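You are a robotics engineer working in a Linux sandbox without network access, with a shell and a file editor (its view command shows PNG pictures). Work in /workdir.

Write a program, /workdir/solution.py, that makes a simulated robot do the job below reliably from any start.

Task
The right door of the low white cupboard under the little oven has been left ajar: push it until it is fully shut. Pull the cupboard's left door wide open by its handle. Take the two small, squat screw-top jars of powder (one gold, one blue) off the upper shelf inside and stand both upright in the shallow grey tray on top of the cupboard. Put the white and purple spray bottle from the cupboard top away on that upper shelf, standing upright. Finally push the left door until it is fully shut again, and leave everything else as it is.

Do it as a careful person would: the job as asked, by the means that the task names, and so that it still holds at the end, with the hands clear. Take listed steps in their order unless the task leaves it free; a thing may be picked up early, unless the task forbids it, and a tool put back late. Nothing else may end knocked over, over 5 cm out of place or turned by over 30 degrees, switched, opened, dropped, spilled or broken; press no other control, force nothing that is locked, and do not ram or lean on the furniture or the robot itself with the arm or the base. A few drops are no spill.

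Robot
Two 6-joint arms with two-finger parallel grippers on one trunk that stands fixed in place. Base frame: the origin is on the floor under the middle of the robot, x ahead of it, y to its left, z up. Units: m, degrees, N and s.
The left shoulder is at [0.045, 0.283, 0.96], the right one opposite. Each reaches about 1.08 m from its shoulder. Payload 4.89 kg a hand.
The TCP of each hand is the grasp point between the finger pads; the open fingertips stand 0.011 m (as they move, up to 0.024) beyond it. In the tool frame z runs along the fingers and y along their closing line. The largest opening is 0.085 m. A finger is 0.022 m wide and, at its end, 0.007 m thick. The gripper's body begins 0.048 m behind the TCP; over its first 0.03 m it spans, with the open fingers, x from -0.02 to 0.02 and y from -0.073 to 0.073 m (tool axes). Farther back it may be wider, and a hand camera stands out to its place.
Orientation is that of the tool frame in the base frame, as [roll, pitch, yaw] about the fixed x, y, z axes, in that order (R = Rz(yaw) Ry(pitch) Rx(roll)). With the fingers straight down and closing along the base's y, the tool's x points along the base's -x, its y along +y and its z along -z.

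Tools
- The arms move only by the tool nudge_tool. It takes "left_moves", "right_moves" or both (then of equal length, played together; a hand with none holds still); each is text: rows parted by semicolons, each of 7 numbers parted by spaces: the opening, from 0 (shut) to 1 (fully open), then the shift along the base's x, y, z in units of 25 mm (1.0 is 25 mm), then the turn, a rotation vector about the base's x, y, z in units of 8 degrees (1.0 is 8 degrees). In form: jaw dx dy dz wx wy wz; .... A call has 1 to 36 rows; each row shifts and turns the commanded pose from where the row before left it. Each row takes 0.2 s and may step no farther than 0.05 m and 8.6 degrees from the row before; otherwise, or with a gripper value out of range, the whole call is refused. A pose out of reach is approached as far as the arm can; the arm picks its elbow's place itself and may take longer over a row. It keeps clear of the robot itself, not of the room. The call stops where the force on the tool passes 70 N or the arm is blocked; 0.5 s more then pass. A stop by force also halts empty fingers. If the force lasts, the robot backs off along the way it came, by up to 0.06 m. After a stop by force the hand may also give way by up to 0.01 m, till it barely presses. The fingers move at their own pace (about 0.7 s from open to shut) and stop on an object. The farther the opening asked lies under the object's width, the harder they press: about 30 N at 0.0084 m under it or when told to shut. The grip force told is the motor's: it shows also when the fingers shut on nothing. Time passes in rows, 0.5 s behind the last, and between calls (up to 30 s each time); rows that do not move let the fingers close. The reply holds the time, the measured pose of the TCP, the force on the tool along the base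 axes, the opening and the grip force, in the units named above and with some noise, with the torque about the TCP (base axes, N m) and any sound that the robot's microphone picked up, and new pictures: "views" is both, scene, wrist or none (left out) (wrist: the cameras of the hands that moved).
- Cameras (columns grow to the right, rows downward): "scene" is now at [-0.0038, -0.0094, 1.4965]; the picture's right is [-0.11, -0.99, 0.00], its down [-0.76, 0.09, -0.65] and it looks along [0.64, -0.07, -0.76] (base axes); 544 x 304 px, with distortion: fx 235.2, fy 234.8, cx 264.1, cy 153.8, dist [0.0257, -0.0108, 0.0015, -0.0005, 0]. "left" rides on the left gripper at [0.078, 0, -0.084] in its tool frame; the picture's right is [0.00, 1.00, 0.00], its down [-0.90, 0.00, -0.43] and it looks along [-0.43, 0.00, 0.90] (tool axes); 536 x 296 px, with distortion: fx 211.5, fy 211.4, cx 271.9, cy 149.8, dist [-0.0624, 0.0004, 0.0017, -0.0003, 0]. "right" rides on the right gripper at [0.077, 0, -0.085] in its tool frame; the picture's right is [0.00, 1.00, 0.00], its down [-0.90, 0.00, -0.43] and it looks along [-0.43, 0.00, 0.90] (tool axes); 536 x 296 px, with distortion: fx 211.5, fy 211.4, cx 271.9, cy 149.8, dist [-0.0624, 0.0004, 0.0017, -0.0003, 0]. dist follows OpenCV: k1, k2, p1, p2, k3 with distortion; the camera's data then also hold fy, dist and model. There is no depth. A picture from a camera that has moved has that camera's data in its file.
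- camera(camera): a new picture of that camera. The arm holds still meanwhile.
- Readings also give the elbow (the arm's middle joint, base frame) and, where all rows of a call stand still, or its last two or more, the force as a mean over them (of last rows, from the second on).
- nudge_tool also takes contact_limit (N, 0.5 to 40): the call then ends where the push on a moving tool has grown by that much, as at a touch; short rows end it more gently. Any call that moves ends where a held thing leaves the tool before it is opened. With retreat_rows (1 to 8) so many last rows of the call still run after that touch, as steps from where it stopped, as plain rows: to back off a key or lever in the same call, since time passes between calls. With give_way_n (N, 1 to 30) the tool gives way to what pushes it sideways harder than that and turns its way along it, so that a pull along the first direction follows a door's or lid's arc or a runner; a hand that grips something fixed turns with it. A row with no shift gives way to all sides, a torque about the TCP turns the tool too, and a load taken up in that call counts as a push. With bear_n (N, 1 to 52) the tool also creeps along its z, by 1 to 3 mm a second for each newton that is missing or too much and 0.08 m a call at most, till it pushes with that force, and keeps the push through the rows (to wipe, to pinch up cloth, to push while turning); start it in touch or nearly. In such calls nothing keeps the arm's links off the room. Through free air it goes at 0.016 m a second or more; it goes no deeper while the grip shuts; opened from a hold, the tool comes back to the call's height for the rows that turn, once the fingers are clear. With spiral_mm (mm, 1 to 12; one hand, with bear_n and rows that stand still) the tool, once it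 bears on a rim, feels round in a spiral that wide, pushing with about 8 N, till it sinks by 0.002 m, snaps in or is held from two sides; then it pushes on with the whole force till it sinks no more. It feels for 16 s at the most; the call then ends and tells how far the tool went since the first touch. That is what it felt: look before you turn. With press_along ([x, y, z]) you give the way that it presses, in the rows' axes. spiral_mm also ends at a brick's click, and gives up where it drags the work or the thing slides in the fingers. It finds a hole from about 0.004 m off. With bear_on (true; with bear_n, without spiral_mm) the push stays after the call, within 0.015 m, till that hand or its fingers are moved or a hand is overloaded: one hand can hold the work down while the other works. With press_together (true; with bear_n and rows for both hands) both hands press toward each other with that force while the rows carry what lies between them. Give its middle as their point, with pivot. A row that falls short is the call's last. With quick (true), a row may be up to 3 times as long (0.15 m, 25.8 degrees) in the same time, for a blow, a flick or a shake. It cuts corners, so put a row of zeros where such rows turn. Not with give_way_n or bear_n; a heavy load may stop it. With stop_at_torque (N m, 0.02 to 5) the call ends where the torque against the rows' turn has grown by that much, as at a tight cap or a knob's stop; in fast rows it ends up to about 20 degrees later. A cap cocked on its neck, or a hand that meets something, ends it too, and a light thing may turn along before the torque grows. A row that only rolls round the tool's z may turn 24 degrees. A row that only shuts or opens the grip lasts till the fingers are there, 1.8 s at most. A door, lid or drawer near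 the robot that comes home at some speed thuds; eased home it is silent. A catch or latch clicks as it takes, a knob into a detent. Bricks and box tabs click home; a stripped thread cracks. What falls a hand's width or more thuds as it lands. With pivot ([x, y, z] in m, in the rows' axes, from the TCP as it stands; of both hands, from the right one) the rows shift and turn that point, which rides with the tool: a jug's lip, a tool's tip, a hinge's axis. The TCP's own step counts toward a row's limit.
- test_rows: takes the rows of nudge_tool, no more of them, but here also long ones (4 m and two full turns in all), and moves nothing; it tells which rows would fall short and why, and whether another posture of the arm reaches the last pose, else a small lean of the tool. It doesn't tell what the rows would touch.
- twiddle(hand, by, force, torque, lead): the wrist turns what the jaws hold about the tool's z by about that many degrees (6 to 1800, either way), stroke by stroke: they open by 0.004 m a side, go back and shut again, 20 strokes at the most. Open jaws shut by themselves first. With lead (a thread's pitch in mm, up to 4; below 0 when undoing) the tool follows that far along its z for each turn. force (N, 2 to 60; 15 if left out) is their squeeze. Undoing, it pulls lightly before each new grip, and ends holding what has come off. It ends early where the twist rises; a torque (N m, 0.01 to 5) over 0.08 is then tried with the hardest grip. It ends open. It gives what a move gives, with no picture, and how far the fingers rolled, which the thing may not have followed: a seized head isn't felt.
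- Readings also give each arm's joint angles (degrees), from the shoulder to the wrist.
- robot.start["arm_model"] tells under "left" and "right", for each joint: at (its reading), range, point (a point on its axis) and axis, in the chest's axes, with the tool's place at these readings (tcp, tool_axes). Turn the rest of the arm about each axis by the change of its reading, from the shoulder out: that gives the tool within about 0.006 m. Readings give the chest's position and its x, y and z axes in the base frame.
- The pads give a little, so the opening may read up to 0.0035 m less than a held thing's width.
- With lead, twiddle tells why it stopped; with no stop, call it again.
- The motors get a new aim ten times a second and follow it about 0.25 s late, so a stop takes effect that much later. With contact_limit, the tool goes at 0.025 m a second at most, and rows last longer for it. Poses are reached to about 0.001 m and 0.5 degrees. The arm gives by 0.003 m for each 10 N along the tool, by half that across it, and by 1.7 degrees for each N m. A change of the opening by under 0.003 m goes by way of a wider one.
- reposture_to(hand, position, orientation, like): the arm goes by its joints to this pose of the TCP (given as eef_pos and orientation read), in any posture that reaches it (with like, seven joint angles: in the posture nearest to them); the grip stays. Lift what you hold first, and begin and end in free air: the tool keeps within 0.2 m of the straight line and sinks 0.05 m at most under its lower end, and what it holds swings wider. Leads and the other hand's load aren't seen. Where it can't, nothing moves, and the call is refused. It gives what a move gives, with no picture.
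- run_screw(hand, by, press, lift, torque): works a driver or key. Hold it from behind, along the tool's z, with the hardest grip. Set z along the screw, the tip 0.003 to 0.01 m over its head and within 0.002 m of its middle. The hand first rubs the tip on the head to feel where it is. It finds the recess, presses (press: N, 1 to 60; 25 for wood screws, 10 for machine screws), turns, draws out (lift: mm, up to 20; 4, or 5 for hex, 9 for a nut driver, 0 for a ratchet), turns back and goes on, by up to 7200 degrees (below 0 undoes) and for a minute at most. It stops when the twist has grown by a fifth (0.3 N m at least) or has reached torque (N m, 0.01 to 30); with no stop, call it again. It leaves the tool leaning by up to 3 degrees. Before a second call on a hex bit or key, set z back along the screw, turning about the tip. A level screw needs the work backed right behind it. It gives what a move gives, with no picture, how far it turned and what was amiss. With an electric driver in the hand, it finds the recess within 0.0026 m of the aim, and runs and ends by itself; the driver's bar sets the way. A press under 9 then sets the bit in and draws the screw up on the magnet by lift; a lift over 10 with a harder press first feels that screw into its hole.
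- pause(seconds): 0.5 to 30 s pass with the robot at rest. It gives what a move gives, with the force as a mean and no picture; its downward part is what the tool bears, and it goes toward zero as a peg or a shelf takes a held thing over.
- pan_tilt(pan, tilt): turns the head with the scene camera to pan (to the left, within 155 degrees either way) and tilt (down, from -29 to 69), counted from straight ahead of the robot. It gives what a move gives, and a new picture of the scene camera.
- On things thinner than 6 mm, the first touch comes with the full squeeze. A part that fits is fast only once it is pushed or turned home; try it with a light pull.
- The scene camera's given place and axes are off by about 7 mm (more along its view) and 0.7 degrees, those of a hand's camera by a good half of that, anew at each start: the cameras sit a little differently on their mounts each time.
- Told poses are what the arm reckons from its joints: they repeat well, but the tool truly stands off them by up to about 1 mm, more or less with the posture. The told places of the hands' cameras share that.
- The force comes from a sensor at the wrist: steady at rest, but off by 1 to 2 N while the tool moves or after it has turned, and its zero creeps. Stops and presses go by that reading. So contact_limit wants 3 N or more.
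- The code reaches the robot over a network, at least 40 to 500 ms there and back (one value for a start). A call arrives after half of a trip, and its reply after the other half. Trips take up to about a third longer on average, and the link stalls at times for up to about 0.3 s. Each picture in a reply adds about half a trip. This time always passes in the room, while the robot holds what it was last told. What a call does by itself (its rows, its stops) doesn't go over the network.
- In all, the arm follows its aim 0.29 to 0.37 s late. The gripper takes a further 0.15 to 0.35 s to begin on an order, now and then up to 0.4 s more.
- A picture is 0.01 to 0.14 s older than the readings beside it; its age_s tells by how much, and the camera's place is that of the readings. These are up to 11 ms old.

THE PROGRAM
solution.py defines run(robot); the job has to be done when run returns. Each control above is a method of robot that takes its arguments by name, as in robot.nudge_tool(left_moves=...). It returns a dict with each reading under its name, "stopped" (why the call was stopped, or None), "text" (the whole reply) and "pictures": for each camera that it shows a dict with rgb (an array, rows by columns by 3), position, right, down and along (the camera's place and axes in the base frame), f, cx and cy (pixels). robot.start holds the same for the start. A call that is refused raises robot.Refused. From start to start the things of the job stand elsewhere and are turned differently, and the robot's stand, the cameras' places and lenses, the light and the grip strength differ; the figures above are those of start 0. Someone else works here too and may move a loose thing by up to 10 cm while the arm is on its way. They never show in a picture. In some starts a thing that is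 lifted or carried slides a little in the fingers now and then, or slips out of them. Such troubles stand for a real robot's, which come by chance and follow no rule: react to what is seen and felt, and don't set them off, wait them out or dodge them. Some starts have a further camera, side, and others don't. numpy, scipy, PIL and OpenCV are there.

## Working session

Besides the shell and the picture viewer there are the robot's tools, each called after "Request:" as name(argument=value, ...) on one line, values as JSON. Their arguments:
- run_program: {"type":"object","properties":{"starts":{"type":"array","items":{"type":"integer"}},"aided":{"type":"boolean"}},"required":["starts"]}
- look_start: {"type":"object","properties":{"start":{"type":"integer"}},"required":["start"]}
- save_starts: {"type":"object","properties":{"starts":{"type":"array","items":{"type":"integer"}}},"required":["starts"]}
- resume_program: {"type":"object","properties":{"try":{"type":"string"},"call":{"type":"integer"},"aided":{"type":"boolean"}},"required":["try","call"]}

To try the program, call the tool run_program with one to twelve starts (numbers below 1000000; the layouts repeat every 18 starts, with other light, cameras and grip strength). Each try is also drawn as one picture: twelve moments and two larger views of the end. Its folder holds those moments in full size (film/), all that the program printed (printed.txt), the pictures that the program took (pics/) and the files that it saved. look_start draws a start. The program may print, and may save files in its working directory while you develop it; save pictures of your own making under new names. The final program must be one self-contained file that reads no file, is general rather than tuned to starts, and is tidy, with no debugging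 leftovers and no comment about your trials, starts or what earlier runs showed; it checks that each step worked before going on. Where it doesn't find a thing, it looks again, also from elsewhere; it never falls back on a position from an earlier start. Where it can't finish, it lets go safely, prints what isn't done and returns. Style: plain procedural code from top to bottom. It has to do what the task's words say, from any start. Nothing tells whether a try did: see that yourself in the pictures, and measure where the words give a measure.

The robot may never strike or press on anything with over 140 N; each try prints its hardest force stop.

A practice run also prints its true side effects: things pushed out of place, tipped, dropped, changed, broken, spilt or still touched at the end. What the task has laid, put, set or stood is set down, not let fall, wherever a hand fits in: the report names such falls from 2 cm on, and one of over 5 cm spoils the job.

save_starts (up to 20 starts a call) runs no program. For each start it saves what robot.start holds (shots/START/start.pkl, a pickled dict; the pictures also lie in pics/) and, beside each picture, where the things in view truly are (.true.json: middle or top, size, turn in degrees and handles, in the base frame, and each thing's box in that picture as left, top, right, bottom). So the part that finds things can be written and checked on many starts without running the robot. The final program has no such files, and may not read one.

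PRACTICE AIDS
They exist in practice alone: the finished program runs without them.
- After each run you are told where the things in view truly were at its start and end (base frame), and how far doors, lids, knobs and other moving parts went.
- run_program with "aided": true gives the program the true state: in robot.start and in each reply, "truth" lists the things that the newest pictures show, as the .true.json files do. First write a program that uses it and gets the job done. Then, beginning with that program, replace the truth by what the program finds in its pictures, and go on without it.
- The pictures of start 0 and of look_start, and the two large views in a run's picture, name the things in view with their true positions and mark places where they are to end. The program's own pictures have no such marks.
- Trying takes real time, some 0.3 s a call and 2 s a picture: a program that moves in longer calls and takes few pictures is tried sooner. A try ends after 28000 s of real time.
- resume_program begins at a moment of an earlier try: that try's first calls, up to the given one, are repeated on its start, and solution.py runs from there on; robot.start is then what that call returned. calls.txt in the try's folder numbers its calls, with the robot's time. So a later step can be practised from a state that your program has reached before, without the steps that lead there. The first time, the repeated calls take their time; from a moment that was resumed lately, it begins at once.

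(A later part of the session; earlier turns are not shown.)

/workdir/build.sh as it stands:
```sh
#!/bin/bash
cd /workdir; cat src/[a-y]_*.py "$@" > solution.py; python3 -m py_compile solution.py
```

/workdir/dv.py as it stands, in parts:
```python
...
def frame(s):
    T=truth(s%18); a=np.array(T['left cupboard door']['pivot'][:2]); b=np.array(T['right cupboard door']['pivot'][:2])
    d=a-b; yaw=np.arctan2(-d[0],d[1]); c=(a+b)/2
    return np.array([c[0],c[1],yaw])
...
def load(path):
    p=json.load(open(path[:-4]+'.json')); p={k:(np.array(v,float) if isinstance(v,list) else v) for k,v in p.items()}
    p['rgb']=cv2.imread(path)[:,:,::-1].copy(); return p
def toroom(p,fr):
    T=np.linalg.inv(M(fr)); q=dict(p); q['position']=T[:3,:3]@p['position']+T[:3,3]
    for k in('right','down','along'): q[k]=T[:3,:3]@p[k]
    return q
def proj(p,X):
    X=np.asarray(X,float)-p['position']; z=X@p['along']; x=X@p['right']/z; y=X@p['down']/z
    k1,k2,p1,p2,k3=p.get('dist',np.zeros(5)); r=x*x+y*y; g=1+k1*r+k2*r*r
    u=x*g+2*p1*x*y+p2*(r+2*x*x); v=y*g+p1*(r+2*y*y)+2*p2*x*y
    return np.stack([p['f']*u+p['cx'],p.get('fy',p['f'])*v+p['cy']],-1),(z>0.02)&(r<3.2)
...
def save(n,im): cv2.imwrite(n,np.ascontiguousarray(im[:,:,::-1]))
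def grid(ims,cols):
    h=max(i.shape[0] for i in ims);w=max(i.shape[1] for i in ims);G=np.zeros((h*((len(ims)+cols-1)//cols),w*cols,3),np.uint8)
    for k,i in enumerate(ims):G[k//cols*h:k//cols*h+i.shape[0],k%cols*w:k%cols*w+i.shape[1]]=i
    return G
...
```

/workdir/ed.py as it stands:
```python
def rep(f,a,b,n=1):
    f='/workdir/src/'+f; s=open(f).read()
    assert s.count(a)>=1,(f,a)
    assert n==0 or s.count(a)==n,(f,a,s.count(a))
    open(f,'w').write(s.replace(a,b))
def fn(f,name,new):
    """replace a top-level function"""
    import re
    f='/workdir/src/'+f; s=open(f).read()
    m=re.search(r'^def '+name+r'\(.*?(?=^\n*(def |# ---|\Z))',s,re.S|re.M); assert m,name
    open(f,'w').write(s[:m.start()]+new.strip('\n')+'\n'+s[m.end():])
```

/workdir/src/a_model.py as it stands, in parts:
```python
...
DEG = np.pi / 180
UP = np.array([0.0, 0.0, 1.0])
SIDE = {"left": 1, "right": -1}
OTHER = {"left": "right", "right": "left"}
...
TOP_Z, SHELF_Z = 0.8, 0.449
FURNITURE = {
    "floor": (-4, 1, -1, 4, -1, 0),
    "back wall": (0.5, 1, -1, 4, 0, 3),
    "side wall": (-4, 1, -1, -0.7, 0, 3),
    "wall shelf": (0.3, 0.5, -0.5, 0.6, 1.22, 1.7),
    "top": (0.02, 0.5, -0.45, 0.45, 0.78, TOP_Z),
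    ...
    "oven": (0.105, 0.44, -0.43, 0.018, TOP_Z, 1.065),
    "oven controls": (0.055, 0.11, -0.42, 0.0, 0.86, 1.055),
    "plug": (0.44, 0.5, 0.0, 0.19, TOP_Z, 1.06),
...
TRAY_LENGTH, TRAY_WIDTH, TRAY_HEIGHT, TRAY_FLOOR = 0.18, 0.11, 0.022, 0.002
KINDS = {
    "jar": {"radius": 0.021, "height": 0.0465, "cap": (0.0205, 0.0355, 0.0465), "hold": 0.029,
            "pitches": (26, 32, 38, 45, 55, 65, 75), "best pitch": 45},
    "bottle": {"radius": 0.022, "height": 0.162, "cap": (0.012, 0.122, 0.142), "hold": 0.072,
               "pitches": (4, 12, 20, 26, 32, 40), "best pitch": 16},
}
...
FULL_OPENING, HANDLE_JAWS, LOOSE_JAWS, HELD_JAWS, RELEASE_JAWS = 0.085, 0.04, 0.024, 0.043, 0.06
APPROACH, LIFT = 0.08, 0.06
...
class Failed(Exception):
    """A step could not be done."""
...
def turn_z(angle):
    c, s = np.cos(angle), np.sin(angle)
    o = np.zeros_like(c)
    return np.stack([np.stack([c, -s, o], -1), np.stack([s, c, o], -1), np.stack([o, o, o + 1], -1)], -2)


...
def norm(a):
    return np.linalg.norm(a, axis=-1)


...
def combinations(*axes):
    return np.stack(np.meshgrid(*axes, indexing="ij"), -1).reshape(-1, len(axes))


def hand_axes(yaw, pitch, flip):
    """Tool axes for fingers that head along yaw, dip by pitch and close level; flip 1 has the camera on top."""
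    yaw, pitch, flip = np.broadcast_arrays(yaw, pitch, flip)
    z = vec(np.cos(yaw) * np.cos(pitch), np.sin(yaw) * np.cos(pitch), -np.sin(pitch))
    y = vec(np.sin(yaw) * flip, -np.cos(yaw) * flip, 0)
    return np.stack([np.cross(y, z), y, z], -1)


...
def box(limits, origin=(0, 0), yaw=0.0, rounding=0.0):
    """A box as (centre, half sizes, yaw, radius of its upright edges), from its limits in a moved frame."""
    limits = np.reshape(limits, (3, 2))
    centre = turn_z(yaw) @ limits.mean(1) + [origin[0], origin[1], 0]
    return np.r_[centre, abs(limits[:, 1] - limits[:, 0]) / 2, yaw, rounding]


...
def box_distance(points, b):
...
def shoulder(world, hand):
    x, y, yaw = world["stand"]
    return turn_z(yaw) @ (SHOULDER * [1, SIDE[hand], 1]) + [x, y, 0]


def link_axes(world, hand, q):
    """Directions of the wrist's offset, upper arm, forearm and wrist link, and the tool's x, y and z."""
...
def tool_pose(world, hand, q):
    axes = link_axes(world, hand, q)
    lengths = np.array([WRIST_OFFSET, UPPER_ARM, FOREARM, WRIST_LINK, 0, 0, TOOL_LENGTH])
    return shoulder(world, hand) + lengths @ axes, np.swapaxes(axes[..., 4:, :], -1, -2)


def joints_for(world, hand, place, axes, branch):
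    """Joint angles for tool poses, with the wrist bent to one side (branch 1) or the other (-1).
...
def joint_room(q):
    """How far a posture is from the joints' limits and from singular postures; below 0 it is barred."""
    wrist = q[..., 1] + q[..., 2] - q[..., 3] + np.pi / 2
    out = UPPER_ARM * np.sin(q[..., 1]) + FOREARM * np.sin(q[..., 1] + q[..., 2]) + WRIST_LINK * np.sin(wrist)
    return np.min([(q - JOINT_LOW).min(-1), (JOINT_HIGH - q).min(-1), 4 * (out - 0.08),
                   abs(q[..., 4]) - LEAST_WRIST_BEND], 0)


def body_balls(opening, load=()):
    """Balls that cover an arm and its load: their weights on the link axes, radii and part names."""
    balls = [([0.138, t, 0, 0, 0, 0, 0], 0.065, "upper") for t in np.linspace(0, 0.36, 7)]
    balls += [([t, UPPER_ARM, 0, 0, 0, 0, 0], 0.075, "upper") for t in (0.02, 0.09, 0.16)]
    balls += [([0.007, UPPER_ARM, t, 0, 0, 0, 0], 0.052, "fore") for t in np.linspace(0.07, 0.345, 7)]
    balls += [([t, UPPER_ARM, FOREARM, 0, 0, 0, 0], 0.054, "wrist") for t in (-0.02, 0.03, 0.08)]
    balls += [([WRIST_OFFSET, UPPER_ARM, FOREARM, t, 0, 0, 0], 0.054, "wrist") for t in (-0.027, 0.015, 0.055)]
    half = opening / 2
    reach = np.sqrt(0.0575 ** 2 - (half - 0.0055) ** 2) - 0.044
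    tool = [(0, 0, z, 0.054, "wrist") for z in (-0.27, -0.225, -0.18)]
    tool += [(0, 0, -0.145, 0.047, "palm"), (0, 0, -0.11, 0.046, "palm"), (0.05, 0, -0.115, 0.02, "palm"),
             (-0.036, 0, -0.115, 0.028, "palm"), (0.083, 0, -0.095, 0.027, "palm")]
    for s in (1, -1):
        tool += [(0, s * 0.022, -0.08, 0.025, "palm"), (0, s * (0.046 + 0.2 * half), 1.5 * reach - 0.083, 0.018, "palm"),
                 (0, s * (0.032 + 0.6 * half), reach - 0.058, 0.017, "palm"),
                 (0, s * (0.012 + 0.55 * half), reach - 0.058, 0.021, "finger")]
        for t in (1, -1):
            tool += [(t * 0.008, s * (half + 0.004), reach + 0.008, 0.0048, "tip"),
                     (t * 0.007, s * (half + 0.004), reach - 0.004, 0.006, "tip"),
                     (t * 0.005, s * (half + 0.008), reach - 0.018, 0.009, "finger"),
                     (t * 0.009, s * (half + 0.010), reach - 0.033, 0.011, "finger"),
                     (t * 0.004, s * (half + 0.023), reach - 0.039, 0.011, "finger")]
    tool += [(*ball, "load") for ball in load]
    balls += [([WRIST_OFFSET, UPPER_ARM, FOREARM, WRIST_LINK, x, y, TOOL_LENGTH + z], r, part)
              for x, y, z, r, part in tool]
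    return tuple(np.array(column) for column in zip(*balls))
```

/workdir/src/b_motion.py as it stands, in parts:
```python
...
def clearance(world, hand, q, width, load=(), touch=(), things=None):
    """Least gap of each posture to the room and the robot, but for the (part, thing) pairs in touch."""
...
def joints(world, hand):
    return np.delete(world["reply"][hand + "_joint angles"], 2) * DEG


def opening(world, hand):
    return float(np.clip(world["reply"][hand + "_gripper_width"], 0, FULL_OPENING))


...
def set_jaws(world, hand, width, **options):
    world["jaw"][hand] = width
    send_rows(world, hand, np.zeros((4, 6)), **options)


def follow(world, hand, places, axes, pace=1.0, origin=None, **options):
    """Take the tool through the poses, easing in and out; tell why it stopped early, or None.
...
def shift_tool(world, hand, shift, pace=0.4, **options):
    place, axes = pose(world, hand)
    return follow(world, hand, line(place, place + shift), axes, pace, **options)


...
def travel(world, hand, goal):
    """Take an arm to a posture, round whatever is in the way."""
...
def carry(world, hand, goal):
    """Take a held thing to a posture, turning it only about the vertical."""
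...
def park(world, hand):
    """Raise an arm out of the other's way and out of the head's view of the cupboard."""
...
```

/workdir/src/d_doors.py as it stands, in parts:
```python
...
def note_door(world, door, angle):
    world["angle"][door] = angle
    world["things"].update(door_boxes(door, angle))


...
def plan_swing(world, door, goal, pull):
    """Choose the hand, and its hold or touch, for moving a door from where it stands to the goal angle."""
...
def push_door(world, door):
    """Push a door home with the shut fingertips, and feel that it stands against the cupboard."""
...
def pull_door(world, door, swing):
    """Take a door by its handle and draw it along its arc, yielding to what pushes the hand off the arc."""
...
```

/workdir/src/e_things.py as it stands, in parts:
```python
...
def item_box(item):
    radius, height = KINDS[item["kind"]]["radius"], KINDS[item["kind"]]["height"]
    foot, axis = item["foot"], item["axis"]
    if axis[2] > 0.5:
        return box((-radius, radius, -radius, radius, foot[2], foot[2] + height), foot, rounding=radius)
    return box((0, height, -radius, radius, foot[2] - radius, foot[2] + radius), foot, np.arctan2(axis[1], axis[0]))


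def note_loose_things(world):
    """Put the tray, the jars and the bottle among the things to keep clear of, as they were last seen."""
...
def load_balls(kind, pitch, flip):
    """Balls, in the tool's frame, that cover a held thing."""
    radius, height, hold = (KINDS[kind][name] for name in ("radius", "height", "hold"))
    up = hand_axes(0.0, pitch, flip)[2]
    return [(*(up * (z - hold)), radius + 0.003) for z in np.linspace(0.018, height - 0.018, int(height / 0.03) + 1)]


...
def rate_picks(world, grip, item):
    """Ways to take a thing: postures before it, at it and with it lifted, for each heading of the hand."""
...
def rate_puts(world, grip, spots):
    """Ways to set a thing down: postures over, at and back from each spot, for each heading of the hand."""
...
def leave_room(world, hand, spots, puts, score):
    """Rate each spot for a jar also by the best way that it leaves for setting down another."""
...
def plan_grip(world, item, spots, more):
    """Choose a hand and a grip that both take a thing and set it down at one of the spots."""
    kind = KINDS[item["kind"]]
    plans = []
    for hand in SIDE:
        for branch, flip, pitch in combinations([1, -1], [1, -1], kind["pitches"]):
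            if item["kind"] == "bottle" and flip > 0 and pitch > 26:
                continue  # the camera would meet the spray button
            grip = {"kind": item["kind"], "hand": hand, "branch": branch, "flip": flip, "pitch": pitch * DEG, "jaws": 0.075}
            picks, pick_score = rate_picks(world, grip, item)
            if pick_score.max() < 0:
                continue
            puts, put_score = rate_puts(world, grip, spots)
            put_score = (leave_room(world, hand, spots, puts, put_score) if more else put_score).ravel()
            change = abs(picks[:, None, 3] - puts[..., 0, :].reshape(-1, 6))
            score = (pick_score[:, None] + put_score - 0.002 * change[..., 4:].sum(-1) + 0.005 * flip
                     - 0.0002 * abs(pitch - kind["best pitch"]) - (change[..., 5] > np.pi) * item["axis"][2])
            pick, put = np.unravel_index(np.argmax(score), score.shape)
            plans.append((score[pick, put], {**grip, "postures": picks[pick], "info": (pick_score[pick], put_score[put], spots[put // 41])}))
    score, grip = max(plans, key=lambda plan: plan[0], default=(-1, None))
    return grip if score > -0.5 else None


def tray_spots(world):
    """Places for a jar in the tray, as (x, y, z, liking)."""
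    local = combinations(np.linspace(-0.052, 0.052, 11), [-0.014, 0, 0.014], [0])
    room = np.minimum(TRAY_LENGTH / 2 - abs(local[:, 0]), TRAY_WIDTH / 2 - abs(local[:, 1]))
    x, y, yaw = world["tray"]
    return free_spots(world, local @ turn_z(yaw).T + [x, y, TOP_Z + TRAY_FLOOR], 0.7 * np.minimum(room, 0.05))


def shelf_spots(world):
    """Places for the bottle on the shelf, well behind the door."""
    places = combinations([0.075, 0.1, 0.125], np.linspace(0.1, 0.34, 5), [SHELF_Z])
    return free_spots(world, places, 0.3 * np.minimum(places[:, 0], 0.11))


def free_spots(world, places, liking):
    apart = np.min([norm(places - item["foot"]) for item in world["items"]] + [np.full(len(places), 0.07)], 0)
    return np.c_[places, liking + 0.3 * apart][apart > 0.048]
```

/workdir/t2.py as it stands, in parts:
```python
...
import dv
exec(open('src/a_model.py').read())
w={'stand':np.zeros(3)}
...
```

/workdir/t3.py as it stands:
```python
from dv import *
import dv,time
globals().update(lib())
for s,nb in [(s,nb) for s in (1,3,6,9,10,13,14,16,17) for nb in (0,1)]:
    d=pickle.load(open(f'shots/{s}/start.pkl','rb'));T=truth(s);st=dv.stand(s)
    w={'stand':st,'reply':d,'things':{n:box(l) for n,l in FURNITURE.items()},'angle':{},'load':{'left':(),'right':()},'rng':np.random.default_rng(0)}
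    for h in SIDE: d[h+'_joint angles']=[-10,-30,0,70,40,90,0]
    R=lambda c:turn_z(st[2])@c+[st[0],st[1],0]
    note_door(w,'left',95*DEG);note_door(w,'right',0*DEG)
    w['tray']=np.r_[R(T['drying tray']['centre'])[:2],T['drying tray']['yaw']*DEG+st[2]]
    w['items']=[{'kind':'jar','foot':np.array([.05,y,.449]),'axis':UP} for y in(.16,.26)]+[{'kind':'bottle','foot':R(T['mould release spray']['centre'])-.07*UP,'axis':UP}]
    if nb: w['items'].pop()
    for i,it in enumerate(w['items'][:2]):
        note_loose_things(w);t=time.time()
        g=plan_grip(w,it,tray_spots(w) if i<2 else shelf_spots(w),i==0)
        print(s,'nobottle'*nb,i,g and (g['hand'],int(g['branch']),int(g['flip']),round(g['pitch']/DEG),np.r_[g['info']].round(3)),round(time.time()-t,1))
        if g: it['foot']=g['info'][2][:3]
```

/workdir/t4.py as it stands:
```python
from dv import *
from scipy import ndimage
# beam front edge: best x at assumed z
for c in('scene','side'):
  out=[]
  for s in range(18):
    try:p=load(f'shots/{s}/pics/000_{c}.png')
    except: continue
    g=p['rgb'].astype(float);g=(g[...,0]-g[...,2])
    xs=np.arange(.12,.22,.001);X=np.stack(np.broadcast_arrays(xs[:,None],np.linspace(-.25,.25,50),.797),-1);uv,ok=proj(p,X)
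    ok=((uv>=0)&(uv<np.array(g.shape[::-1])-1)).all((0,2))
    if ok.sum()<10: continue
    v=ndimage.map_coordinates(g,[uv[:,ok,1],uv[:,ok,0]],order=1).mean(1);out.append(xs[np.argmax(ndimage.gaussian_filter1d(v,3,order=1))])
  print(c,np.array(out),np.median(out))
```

```bash
cd /workdir; python3 - <<'E'
from ed import *
rep('a_model.py','''    "oven controls": (0.055, 0.11, -0.42, 0.0, 0.86, 1.055),''','''    "oven handle": (0.055, 0.11, -0.32, -0.02, 1.02, 1.055),
    "oven dials": (0.075, 0.11, -0.42, -0.36, 0.87, 1.02),''')
E
sed -i 's/for s in (1,3,6,9,10,13,14,16,17) for nb in (0,1)/for s in (3,) for nb in (0,)/' t3.py; python3 t3.py | sed 's/array//g; s/  */ /g'
python3 - <<'E'
from dv import *
p=toroom(load('shots/16/pics/000_side.png'),frame(16))
c=np.array([.084,.4025,.8]);ims=[]
for s,c in((16,(.084,.4025,.88)),(3,(.195,.4145,.88)),(1,(.156,.2155,.88)),(16,(.35,.2265,.81))):
    p=toroom(load(f'shots/{s}/pics/000_side.png'),frame(s));u=proj(p,c)[0].astype(int)
    ims.append(cv2.resize(p['rgb'][u[1]-75:u[1]+75,max(0,u[0]-45):u[0]+45],None,fx=4,fy=4,interpolation=cv2.INTER_CUBIC))
    if c[2]>.85:
        for z in np.arange(0,.17,.02):
            v=((proj(p,(c[0],c[1],.8+z))[0]-u+[45,75]+.5)*4).astype(int);cv2.circle(ims[-1],tuple(v),2,(255,0,0),-1)
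save('v/a.png',grid(ims,4))
E
```

```text
3 0 ('right', 1, 1, 38, ([0.032, 0.036, 0.289, 0.155, 0.802, 0.056])) 1.0
3 1 None 0.4
```

View /workdir/v/a.png

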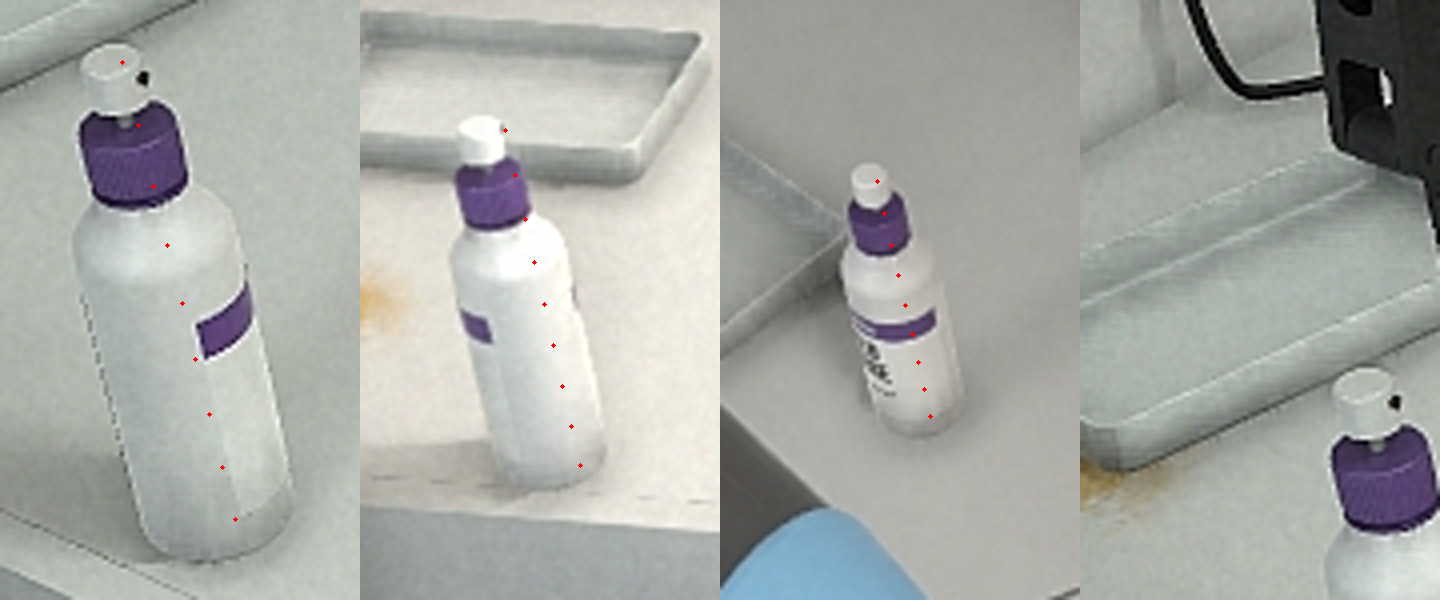

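```bash
cd /workdir; python3 - <<'E'
s=open('t3.py').read()
s=s[:s.index("    for i,it in enumerate")]+'''
    note_loose_things(w)
    sp=np.c_[combinations(np.arange(.26,.38,.005),[.176],[.802]),np.zeros(24)]
    for rm in ((),('oven',),('oven','top'),('loose rim 0','loose rim 1','loose rim 2','loose rim 3')):
      w2=dict(w,things={k:v for k,v in w['things'].items() if k not in rm});print(rm)
      for fl in(1,-1):
        o=[]
        for p in (14,20,26,32,38,45,55):
            g={"kind":'jar',"hand":'right',"branch":1,"flip":fl,"pitch":p*DEG,"jaws":.075}
            q,sc=rate_puts(w2,g,sp);ok=sc.max(1)>0
            o.append(f"{p}:{sp[ok,0].max(initial=0):.3f}/{rate_picks(w,g,w['items'][0])[1].max():.3f}")
        print(' ',fl,*o)
'''
open('t4.py','w').write(s)
E
python3 t4.py
```

```text
()
  1 14:0.000/-1.000 20:0.000/0.022 26:0.000/0.026 32:0.000/0.030 38:0.000/0.032 45:0.000/0.033 55:0.000/0.034
  -1 14:0.000/-1.000 20:0.000/0.022 26:0.000/0.026 32:0.000/0.030 38:0.000/0.032 45:0.000/0.033 55:0.000/0.034
('oven',)
  1 14:0.000/-1.000 20:0.000/0.022 26:0.000/0.026 32:0.000/0.030 38:0.000/0.032 45:0.000/0.033 55:0.000/0.034
  -1 14:0.000/-1.000 20:0.000/0.022 26:0.000/0.026 32:0.000/0.030 38:0.000/0.032 45:0.000/0.033 55:0.000/0.034
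('oven', 'top')
  1 14:0.000/-1.000 20:0.000/0.022 26:0.000/0.026 32:0.000/0.030 38:0.000/0.032 45:0.000/0.033 55:0.000/0.034
  -1 14:0.000/-1.000 20:0.000/0.022 26:0.000/0.026 32:0.000/0.030 38:0.000/0.032 45:0.000/0.033 55:0.000/0.034
('loose rim 0', 'loose rim 1', 'loose rim 2', 'loose rim 3')
  1 14:0.000/-1.000 20:0.000/0.022 26:0.000/0.026 32:0.305/0.030 38:0.315/0.032 45:0.310/0.033 55:0.280/0.034
  -1 14:0.000/-1.000 20:0.000/0.022 26:0.000/0.026 32:0.000/0.030 38:0.000/0.032 45:0.310/0.033 55:0.280/0.034
```

```bash
cd /workdir; python3 - <<'E'
from ed import *
rep('a_model.py','''0.052, "fore") for t in np.linspace(0.07, 0.345, 7)]''','''0.047, "fore") for t in np.linspace(0.07, 0.355, 8)]''')
rep('a_model.py','''0.054, "wrist") for t in (-0.02, 0.03, 0.08)]''','''0.047, "wrist") for t in (-0.016, 0.02, 0.056, 0.092)]''')
rep('a_model.py','''0.054, "wrist") for t in (-0.027, 0.015, 0.055)]''','''0.047, "wrist") for t in (-0.023, 0.018, 0.059)]''')
rep('a_model.py','''0.054, "wrist") for z in (-0.27, -0.225, -0.18)]''','''0.047, "wrist") for z in (-0.265, -0.225, -0.185)]''')
E
sed -i 's/\[.176\]/[.16]/; s/(14,20,26,32,38,45,55)/(20,24,28,32,36,40,45,55)/' t4.py; python3 t4.py
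```

```text
()
  1 20:0.000/0.022 24:0.000/0.025 28:0.000/0.028 32:0.320/0.030 36:0.320/0.032 40:0.320/0.032 45:0.310/0.033 55:0.285/0.034
  -1 20:0.000/0.022 24:0.000/0.025 28:0.000/0.028 32:0.000/0.030 36:0.000/0.032 40:0.000/0.032 45:0.310/0.033 55:0.285/0.034
('oven',)
  1 20:0.000/0.022 24:0.000/0.025 28:0.000/0.028 32:0.340/0.030 36:0.340/0.032 40:0.320/0.032 45:0.320/0.033 55:0.295/0.034
  -1 20:0.000/0.022 24:0.000/0.025 28:0.000/0.028 32:0.000/0.030 36:0.000/0.032 40:0.000/0.032 45:0.325/0.033 55:0.295/0.034
('oven', 'top')
  1 20:0.000/0.022 24:0.320/0.025 28:0.340/0.028 32:0.340/0.030 36:0.340/0.032 40:0.320/0.032 45:0.320/0.033 55:0.295/0.034
  -1 20:0.000/0.022 24:0.320/0.025 28:0.320/0.028 32:0.325/0.030 36:0.325/0.032 40:0.325/0.032 45:0.325/0.033 55:0.295/0.034
('loose rim 0', 'loose rim 1', 'loose rim 2', 'loose rim 3')
  1 20:0.000/0.022 24:0.000/0.025 28:0.275/0.028 32:0.320/0.030 36:0.320/0.032 40:0.320/0.032 45:0.310/0.033 55:0.285/0.034
  -1 20:0.000/0.022 24:0.000/0.025 28:0.000/0.028 32:0.000/0.030 36:0.000/0.032 40:0.000/0.032 45:0.310/0.033 55:0.285/0.034
```

```bash
cd /workdir; python3 - <<'E'
from ed import *
rep('a_model.py','"pitches": (26, 32, 38, 45, 55, 65, 75)','"pitches": (30, 34, 39, 45, 54, 64, 75)')
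rep('e_things.py','np.linspace(-0.052, 0.052, 11), [-0.014, 0, 0.014]','np.linspace(-0.056, 0.056, 11), [-0.016, 0, 0.016]')
rep('e_things.py','''            plans.append((score[pick, put], {**grip, "postures": picks[pick], "info": (pick_score[pick], put_score[put], spots[put // 41])}))
    score, grip = max(plans, key=lambda plan: plan[0], default=(-1, None))
    return grip if score > -0.5 else None''','''            if score[pick, put] > -0.5:
                plans.append({**grip, "pick": picks[pick], "put": puts.reshape(-1, 4, 6)[put], "score": score[pick, put]})
    return max(plans, key=lambda plan: plan["score"], default=None)''')
E
cat >> src/e_things.py <<'E'

def aside_spots(world, grip):
    """Places on the cupboard top where the bottle is out of the way of an arm at the tray."""
    places = combinations(np.linspace(0.06, 0.3, 7), np.linspace(0.09, 0.41, 9), [TOP_Z])
    weights, radii, _ = body_balls(FULL_OPENING)
    centres = shoulder(world, grip["hand"]) + weights @ link_axes(world, grip["hand"], grip["put"])
    gap = np.array([(box_distance(centres, item_box({"kind": "bottle", "foot": place, "axis": UP})) - radii).min()
                    for place in places])
    usable = (tray_distance(world, places) > 0.04) & (gap > 0.03)
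    return free_spots(world, places[usable], 0.2 * np.minimum(gap[usable], 0.13))


def tray_distance(world, places):
    """How far places lie outside the tray's rim, seen from above; below 0 they are inside."""
    limits = (-TRAY_LENGTH / 2, TRAY_LENGTH / 2, -TRAY_WIDTH / 2, TRAY_WIDTH / 2, 0.6, 2)
    return box_distance(places, box(limits, world["tray"], world["tray"][2]))


def holding(world, hand):
    return 0.02 < opening(world, hand) < 0.052


def check_hold(world, hand):
    if not holding(world, hand):
        raise Failed("the hand holds nothing")


def take(world, item, spots, more):
    """Grasp a thing and lift it, after seeing from close by that it is still in its place."""
    for _ in range(4):
        grip = plan_grip(world, item, spots, more)
        if grip is None:
            raise Failed(f"no hand can move the {item['kind']} to its place")
        hand, planned = grip["hand"], item["foot"]
        park(world, OTHER[hand])
        set_jaws(world, hand, grip["jaws"])
        travel(world, hand, grip["pick"][0])
        see_again(world, item, look(world, hand))
        if norm(item["foot"] - planned) < 0.008:
            break
    else:
        raise Failed(f"the {item['kind']} does not stay in one place")
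    places, axes = tool_pose(world, hand, grip["pick"])
    places += item["foot"] - planned
    if follow(world, hand, places[1:3], axes[1:3], 0.3, contact_limit=5):
        follow(world, hand, places[:1], axes[:1], 0.3)
        raise Failed(f"the hand met something before the {item['kind']}")
    set_jaws(world, hand, 0)
    check_hold(world, hand)
    world["items"] = [other for other in world["items"] if other is not item]
    world["load"][hand], world["grip"] = load_balls(item["kind"], grip["pitch"], grip["flip"]), grip
    note_loose_things(world)
    look(world, hand)
    shift_tool(world, hand, LIFT * UP, 0.2)
    check_hold(world, hand)
    look(world, hand)


def put_down(world, spots_of, more):
    """Carry the held thing over the best spot, lower it until it stands, let go and draw back."""
    grip = world["grip"]
    hand = grip["hand"]
    for _ in range(5):
        spots, planned = spots_of(world), world["tray"]
        puts, score = rate_puts(world, grip, spots)
        score = leave_room(world, hand, spots, puts, score) if more else score
        change = abs(puts[..., 0, :] - joints(world, hand))
        score = score - 0.002 * change[..., 4:].sum(-1) - (change[..., 5] > np.pi)
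        if score.max(initial=-1) < -0.5:
            raise Failed(f"there is no room to set the {grip['kind']} down")
        postures = puts.reshape(-1, 4, 6)[np.argmax(score)]
        carry(world, hand, postures[0])
        check_hold(world, hand)
        see_tray(world, look(world, hand))
        if norm((world["tray"] - planned)[:2]) < 0.004:
            break
    places, axes = tool_pose(world, hand, postures)
    landed = follow(world, hand, [places[1] + 0.012 * UP], axes[1], 0.1, contact_limit=4)
    landed = landed or follow(world, hand, [places[1] - 0.006 * UP], axes[1], 0.025, contact_limit=3.5)
    set_jaws(world, hand, RELEASE_JAWS)
    world["load"][hand], world["grip"] = (), None
    follow(world, hand, places[2:], axes[2:], 0.25)
    look(world, hand)
    world["items"].append({"kind": grip["kind"], "foot": places[1] - KINDS[grip["kind"]]["hold"] * UP, "axis": UP})
    note_loose_things(world)

E
cat > src/z_log.py <<'E'


# ---- dev logger
import pickle, time
class Rec:
    def __init__(s,r):
        s.r=r; s.start=r.start; s.Refused=r.Refused; s.log=[('start',{},dict(r.start),'')]
    def __getattr__(s,n):
        def f(**k):
            import sys
            fr=sys._getframe(1);names=[]
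            while fr and fr.f_code.co_name!='run': names.append(fr.f_code.co_name); fr=fr.f_back
            names='<'.join(names)
            try: o=getattr(s.r,n)(**k)
            except Exception as e:
                print('  #REFUSED',n,names,e); raise
            s.log.append((n,k,dict(o),names))
            if o.get('stopped') and 'as much as was asked' not in o['stopped'] or o.get('heard') not in (None,'click'): print('  #',len(s.log)-1,o.get('time_s'),names,o.get('stopped'),o.get('heard'))
            return o
        return f
_run=run
def run(robot):
    r=Rec(robot);t=time.process_time()
    try: _run(r)
    finally:
        pickle.dump(r.log,open('log.pkl','wb')); print('  #cpu',round(time.process_time()-t))
E
cat > src/z_explore.py <<'E'

def look(w,h):
    r=w['robot'].camera(camera=h); note(w,r); return r
def note(w,r):
    t=r['truth'];t=t if isinstance(t,list) else t['things']
    for x in t: w['T'][x['name']]=x
def R(w,c): return turn_z(w['stand'][2])@c+[w['stand'][0],w['stand'][1],0]
def see_again(w,item,p):
    t=w['T'][item['name']];item['foot']=R(w,t['centre']);item['foot'][2]=t['foot_top_z'][0];note_loose_things(w)
def see_tray(w,p):
    t=w['T']['drying tray'];w['tray']=np.r_[R(w,t['centre'])[:2],t['yaw']*DEG+w['stand'][2]];note_loose_things(w)
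def head(w,target=(.05,.15,.6)):
    st=w['stand'];v=turn_z(-st[2])@(np.array(target)-[st[0],st[1],1.5])
    note(w,w['robot'].pan_tilt(pan=np.arctan2(v[1],v[0])/DEG,tilt=np.arctan2(-v[2],norm(v[:2]))/DEG))
def close_look(w,h,target,dist,pit):
    C=combinations(np.arange(-60,61,10)*DEG,[1,-1],[1,-1],[0,.1,.2,.3,.5])
    A=hand_axes(C[:,0],(pit-(25.5-10)*C[:,1])*DEG,C[:,1])
    P=np.array(target)-(dist+C[:,3:])*(A@[-.267,0,.964])-A@[.078,0,-.084]
    q=joints_for(w,h,P,A,C[:,2]);g=np.minimum(clearance(w,h,q,.085),.04)-.005*abs(C[:,0])-(joint_room(q)<0)-.02*C[:,3]+.002*C[:,2]
    if g.max()>.02:
        set_jaws(w,h,.085);travel(w,h,q[np.argmax(g)]);look(w,h);park(w,h)
def run(robot):
    w={'T':{}};note(w,robot.start);T=w['T']
    a=np.array(T['left cupboard door']['pivot'][:2]); b=np.array(T['right cupboard door']['pivot'][:2])
    d=a-b; yaw=np.arctan2(-d[0],d[1]); c=(a+b)/2
    st=-turn_z(-yaw)@np.r_[c,0]; st[2]=-yaw
    w.update({'robot':robot,'stand':st,'reply':robot.start,'things':{n:box(l) for n,l in FURNITURE.items()},'angle':{},'load':{'left':(),'right':()},'rng':np.random.default_rng(0),'jaw':{'left':.085,'right':.085},'rest':{},'items':[]})
    w['things']['loose stuff']=box((.02,.45,.05,.45,.8,.97))
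    note_door(w,'left',0.);note_door(w,'right',20*DEG)
    def rest():
        for h in SIDE: park(w,h)
        head(w)
    rest()
    for h in SIDE: close_look(w,h,(.15,.22,.8),.42,52)
    see_tray(w,0)
    bottle={'kind':'bottle','name':'mould release spray','axis':UP};w['items'].append(bottle);see_again(w,bottle,0)
    print('right',push_door(w,'right'));rest()
    for g in (94,90,85,80,75,70):
        sw=plan_swing(w,'left',g*DEG,True)
        if sw: break
    print('pull',g,sw['hand'],[round(sw[k]/DEG) for k in('slant','slant change','pitch','pitch change')])
    pull_door(w,'left',sw);rest()
    note_door(w,'left',T['left cupboard door']['now']*DEG)
    jars=[]
    for n in('gold','blue'):
        j={'kind':'jar','name':f'jar of {n} mica','axis':UP};w['items'].append(j);see_again(w,j,0);jars.append(j);print(j['foot'])
    for i,j in enumerate(jars):
        see_tray(w,0);see_again(w,bottle,0)
        g=plan_grip(w,j,tray_spots(w),i==0)
        w2=dict(w,items=[k for k in w['items'] if k is not bottle]);note_loose_things(w2)
        g2=plan_grip(w2,j,tray_spots(w2),i==0)
        print('scores',g and g['score'],g2 and g2['score'])
        if g2 and (not g or g['score']<g2['score']-.012):
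            take(w,bottle,aside_spots(w2,g2),False);put_down(w,lambda w:aside_spots(w,g2),False)
            bottle=w['items'][-1];bottle['name']='mould release spray';rest()
        take(w,j,tray_spots(w),i==0);put_down(w,tray_spots,i==0);rest()
    take(w,bottle,shelf_spots(w),False);put_down(w,shelf_spots,False);rest()
    print('left',push_door(w,'left'));rest()
E
./build.sh src/z_explore.py src/z_log.py
```

```text
(no output)
```

Request:
run_program(starts=[2,3,12], aided=true)

```text
start 2: the program crashed; ended at 123 s after 34 calls; force stops 0; side effects: none; picture: runs/004_start2/film.png
truly, at the start (base frame, m): right cupboard door middle [0.805, 0.502, 0.441], turned to 20.0 degrees (shut 0.0, open 108.0); left cupboard door middle [0.535, 0.881, 0.441], turned to 0.0 degrees (shut 0.0, open 108.0); drying tray middle [0.671, 0.947, 0.811], turned 101.0 degrees; mould release spray middle [0.589, 1.082, 0.87], turned 176.0 degrees
truly, at the end (base frame, m): right cupboard door middle [0.852, 0.564, 0.441], turned to -0.0 degrees (shut 0.0, open 108.0); left cupboard door middle [0.206, 0.88, 0.441], turned to 94.3 degrees (shut 0.0, open 108.0); jar of gold mica middle [0.661, 0.866, 0.47], turned -45.0 degrees; drying tray middle [0.671, 0.947, 0.811], turned 101.0 degrees; jar of blue mica middle [0.59, 0.937, 0.47], turned -45.0 degrees; mould release spray middle [0.589, 1.082, 0.87], turned 176.0 degrees; top cupboard shelf top [0.869, 0.898, 0.449], turned -45.0 degrees
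truly, parts that move: right cupboard door turns from 0 (shut) to 108 (open) degrees: 20 at the start, 0 to 20 on the way, -0 at the end; left cupboard door turns from 0 (shut) to 108 (open) degrees: 0 at the start, 0 to 94.3 on the way, 94.3 at the end; spray button slides from 0 (shut) to 7 (open) mm: -0 at the start, -0 to -0 on the way, -0 at the end; clay oven door turns from 0 (shut) to 88 (open) degrees: -0 at the start, -0 to -0 on the way, -0 at the end; clay oven timer dial turns from 0 (shut) to 270 (open) degrees: 0 at the start, 0 to 0 on the way, 0 at the end; clay oven temperature dial turns from 0 (shut) to 270 (open) degrees: 0 at the start, 0 to 0 on the way, 0 at the end; glue gun trigger turns from 0 (shut) to 20 (open) degrees: -0 at the start, -0 to -0 on the way, -0 at the end; top steel cabinet drawer slides from 0 (shut) to 315 (open) mm: 0 at the start, 0 to 0 on the way, 0 at the end
right True
pull 94 left [0, 0, 75, 7]
  #cpu 7
Traceback (most recent call last):
  File "solution.py", line 867, in run
    try: _run(r)
         ~~~~^^^
  File "solution.py", line 831, in run
    j={'kind':'jar','name':f'jar of {n} mica','axis':UP};w['items'].append(j);see_again(w,j,0);jars.append(j);print(j['foot'])
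                                                                              ~~~~~~~~~^^^^^^^
  File "solution.py", line 794, in see_again
    t=w['T'][item['name']];item['foot']=R(w,t['centre']);item['foot'][2]=t['foot_top_z'][0];note_loose_things(w)
      ~~~~~~^^^^^^^^^^^^^^
KeyError: 'jar of gold mica'

start 3: the program crashed; ended at 124 s after 34 calls; force stops 0; side effects: none; picture: runs/004_start3/film.png
truly, at the start (base frame, m): right cupboard door middle [0.723, -0.715, 0.441], turned to 20.0 degrees (shut 0.0, open 108.0); left cupboard door middle [0.801, -0.256, 0.441], turned to 0.0 degrees (shut 0.0, open 108.0); drying tray middle [1.112, -0.326, 0.811], turned -1.0 degrees; mould release spray middle [0.987, -0.066, 0.87], turned 45.0 degrees; top cupboard shelf top [1.049, -0.48, 0.449], turned -90.0 degrees; cordless glue gun middle [0.553, 0.195, 0.766], turned -70.0 degrees; glue gun trigger middle [0.56, 0.203, 0.766], turned to -0.0 degrees (shut 0.0, open 20.0); spray button middle [0.987, -0.066, 0.954], slid to -0.0 (shut 0.0, open 0.007)
truly, at the end (base frame, m): right cupboard door middle [0.801, -0.704, 0.441], turned to -0.0 degrees (shut 0.0, open 108.0); left cupboard door middle [0.568, -0.026, 0.441], turned to 93.7 degrees (shut 0.0, open 108.0); drying tray middle [1.112, -0.326, 0.811], turned -1.0 degrees; mould release spray middle [0.987, -0.066, 0.87], turned 45.0 degrees; top cupboard shelf top [1.049, -0.48, 0.449], turned -90.0 degrees
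truly, parts that move: right cupboard door turns from 0 (shut) to 108 (open) degrees: 20 at the start, 0 to 20 on the way, -0 at the end; left cupboard door turns from 0 (shut) to 108 (open) degrees: 0 at the start, 0 to 93.7 on the way, 93.7 at the end; glue gun trigger turns from 0 (shut) to 20 (open) degrees: -0 at the start, -0 to -0 on the way, -0 at the end; spray button slides from 0 (shut) to 7 (open) mm: -0 at the start, -0 to -0 on the way, -0 at the end; clay oven door turns from 0 (shut) to 88 (open) degrees: -0 at the start, -0 to -0 on the way, -0 at the end; clay oven timer dial turns from 0 (shut) to 270 (open) degrees: 0 at the start, 0 to 0 on the way, 0 at the end; clay oven temperature dial turns from 0 (shut) to 270 (open) degrees: 0 at the start, 0 to 0 on the way, 0 at the end; top steel cabinet drawer slides from 0 (shut) to 315 (open) mm: 0 at the start, 0 to 0 on the way, 0 at the end
right True
pull 94 right [0, 0, 85, 0]
  #cpu 7
Traceback (most recent call last):
  File "solution.py", line 867, in run
    try: _run(r)
         ~~~~^^^
  File "solution.py", line 831, in run
    j={'kind':'jar','name':f'jar of {n} mica','axis':UP};w['items'].append(j);see_again(w,j,0);jars.append(j);print(j['foot'])
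                                                                              ~~~~~~~~~^^^^^^^
  File "solution.py", line 794, in see_again
    t=w['T'][item['name']];item['foot']=R(w,t['centre']);item['foot'][2]=t['foot_top_z'][0];note_loose_things(w)
      ~~~~~~^^^^^^^^^^^^^^
KeyError: 'jar of gold mica'

start 12: the program crashed; ended at 172 s after 43 calls; force stops 0; side effects: none; picture: runs/004_start12/film.png
truly, at the start (base frame, m): right cupboard door middle [0.574, -0.465, 0.441], turned to 20.0 degrees (shut 0.0, open 108.0); left cupboard door middle [0.651, -0.006, 0.441], turned to 0.0 degrees (shut 0.0, open 108.0); drying tray middle [0.736, 0.04, 0.811], turned 19.0 degrees; mould release spray middle [0.693, 0.197, 0.87], turned 15.0 degrees; clay oven door middle [0.752, -0.401, 0.943], turned to -0.0 degrees (shut 0.0, open 88.0); spray button middle [0.693, 0.197, 0.954], slid to -0.0 (shut 0.0, open 0.007); clay oven temperature dial middle [0.737, -0.622, 0.992], turned to 0.0 degrees (shut 0.0, open 270.0); clay oven timer dial middle [0.737, -0.622, 0.894], turned to 0.0 degrees (shut 0.0, open 270.0); degasser vent valve middle [0.844, 0.468, 1.046], turned to 90.0 degrees (shut 0.0, open 90.0); cordless glue gun middle [0.403, 0.445, 0.766], turned -70.0 degrees
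truly, at the end (base frame, m): right cupboard door middle [0.651, -0.454, 0.441], turned to -0.0 degrees (shut 0.0, open 108.0); left cupboard door middle [0.418, 0.21, 0.441], turned to 90.2 degrees (shut 0.0, open 108.0); drying tray middle [0.736, 0.04, 0.811], turned 19.0 degrees; mould release spray middle [0.693, 0.197, 0.87], turned 15.0 degrees; top cupboard shelf top [0.899, -0.23, 0.449], turned -90.0 degrees
truly, parts that move: right cupboard door turns from 0 (shut) to 108 (open) degrees: 20 at the start, 0 to 20 on the way, -0 at the end; left cupboard door turns from 0 (shut) to 108 (open) degrees: 0 at the start, 0 to 90.2 on the way, 90.2 at the end; clay oven door turns from 0 (shut) to 88 (open) degrees: -0 at the start, -0 to -0 on the way, -0 at the end; spray button slides from 0 (shut) to 7 (open) mm: -0 at the start, -0 to -0 on the way, -0 at the end; clay oven temperature dial turns from 0 (shut) to 270 (open) degrees: 0 at the start, 0 to 0 on the way, 0 at the end; clay oven timer dial turns from 0 (shut) to 270 (open) degrees: 0 at the start, 0 to 0 on the way, 0 at the end; degasser vent valve turns from 0 (shut) to 90 (open) degrees: 90 at the start, 90 to 90 on the way, 90 at the end; glue gun trigger turns from 0 (shut) to 20 (open) degrees: -0 at the start, -0 to -0 on the way, -0 at the end
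right True
pull 90 left [-47, 27, 59, 0]
  #cpu 25
Traceback (most recent call last):
  File "solution.py", line 867, in run
    try: _run(r)
         ~~~~^^^
  File "solution.py", line 831, in run
    j={'kind':'jar','name':f'jar of {n} mica','axis':UP};w['items'].append(j);see_again(w,j,0);jars.append(j);print(j['foot'])
                                                                              ~~~~~~~~~^^^^^^^
  File "solution.py", line 794, in see_again
    t=w['T'][item['name']];item['foot']=R(w,t['centre']);item['foot'][2]=t['foot_top_z'][0];note_loose_things(w)
      ~~~~~~^^^^^^^^^^^^^^
KeyError: 'jar of gold mica'
```

```bash
cd /workdir; python3 - <<'E'
from ed import *
rep('z_explore.py',"    jars=[]\n","    jars=[];close_look(w,sw['hand'],(.1,.2,.47),.28,40)\n")
E
./build.sh src/z_explore.py src/z_log.py; ls runs/004_start2; du -sh runs/004_start2; df -h . | tail -1
```

```text
calls.txt
film
film.png
log.pkl
pics
printed.txt
solution.py
11M	runs/004_start2
/dev/vda        252G  1.5G   80G   2% /
```

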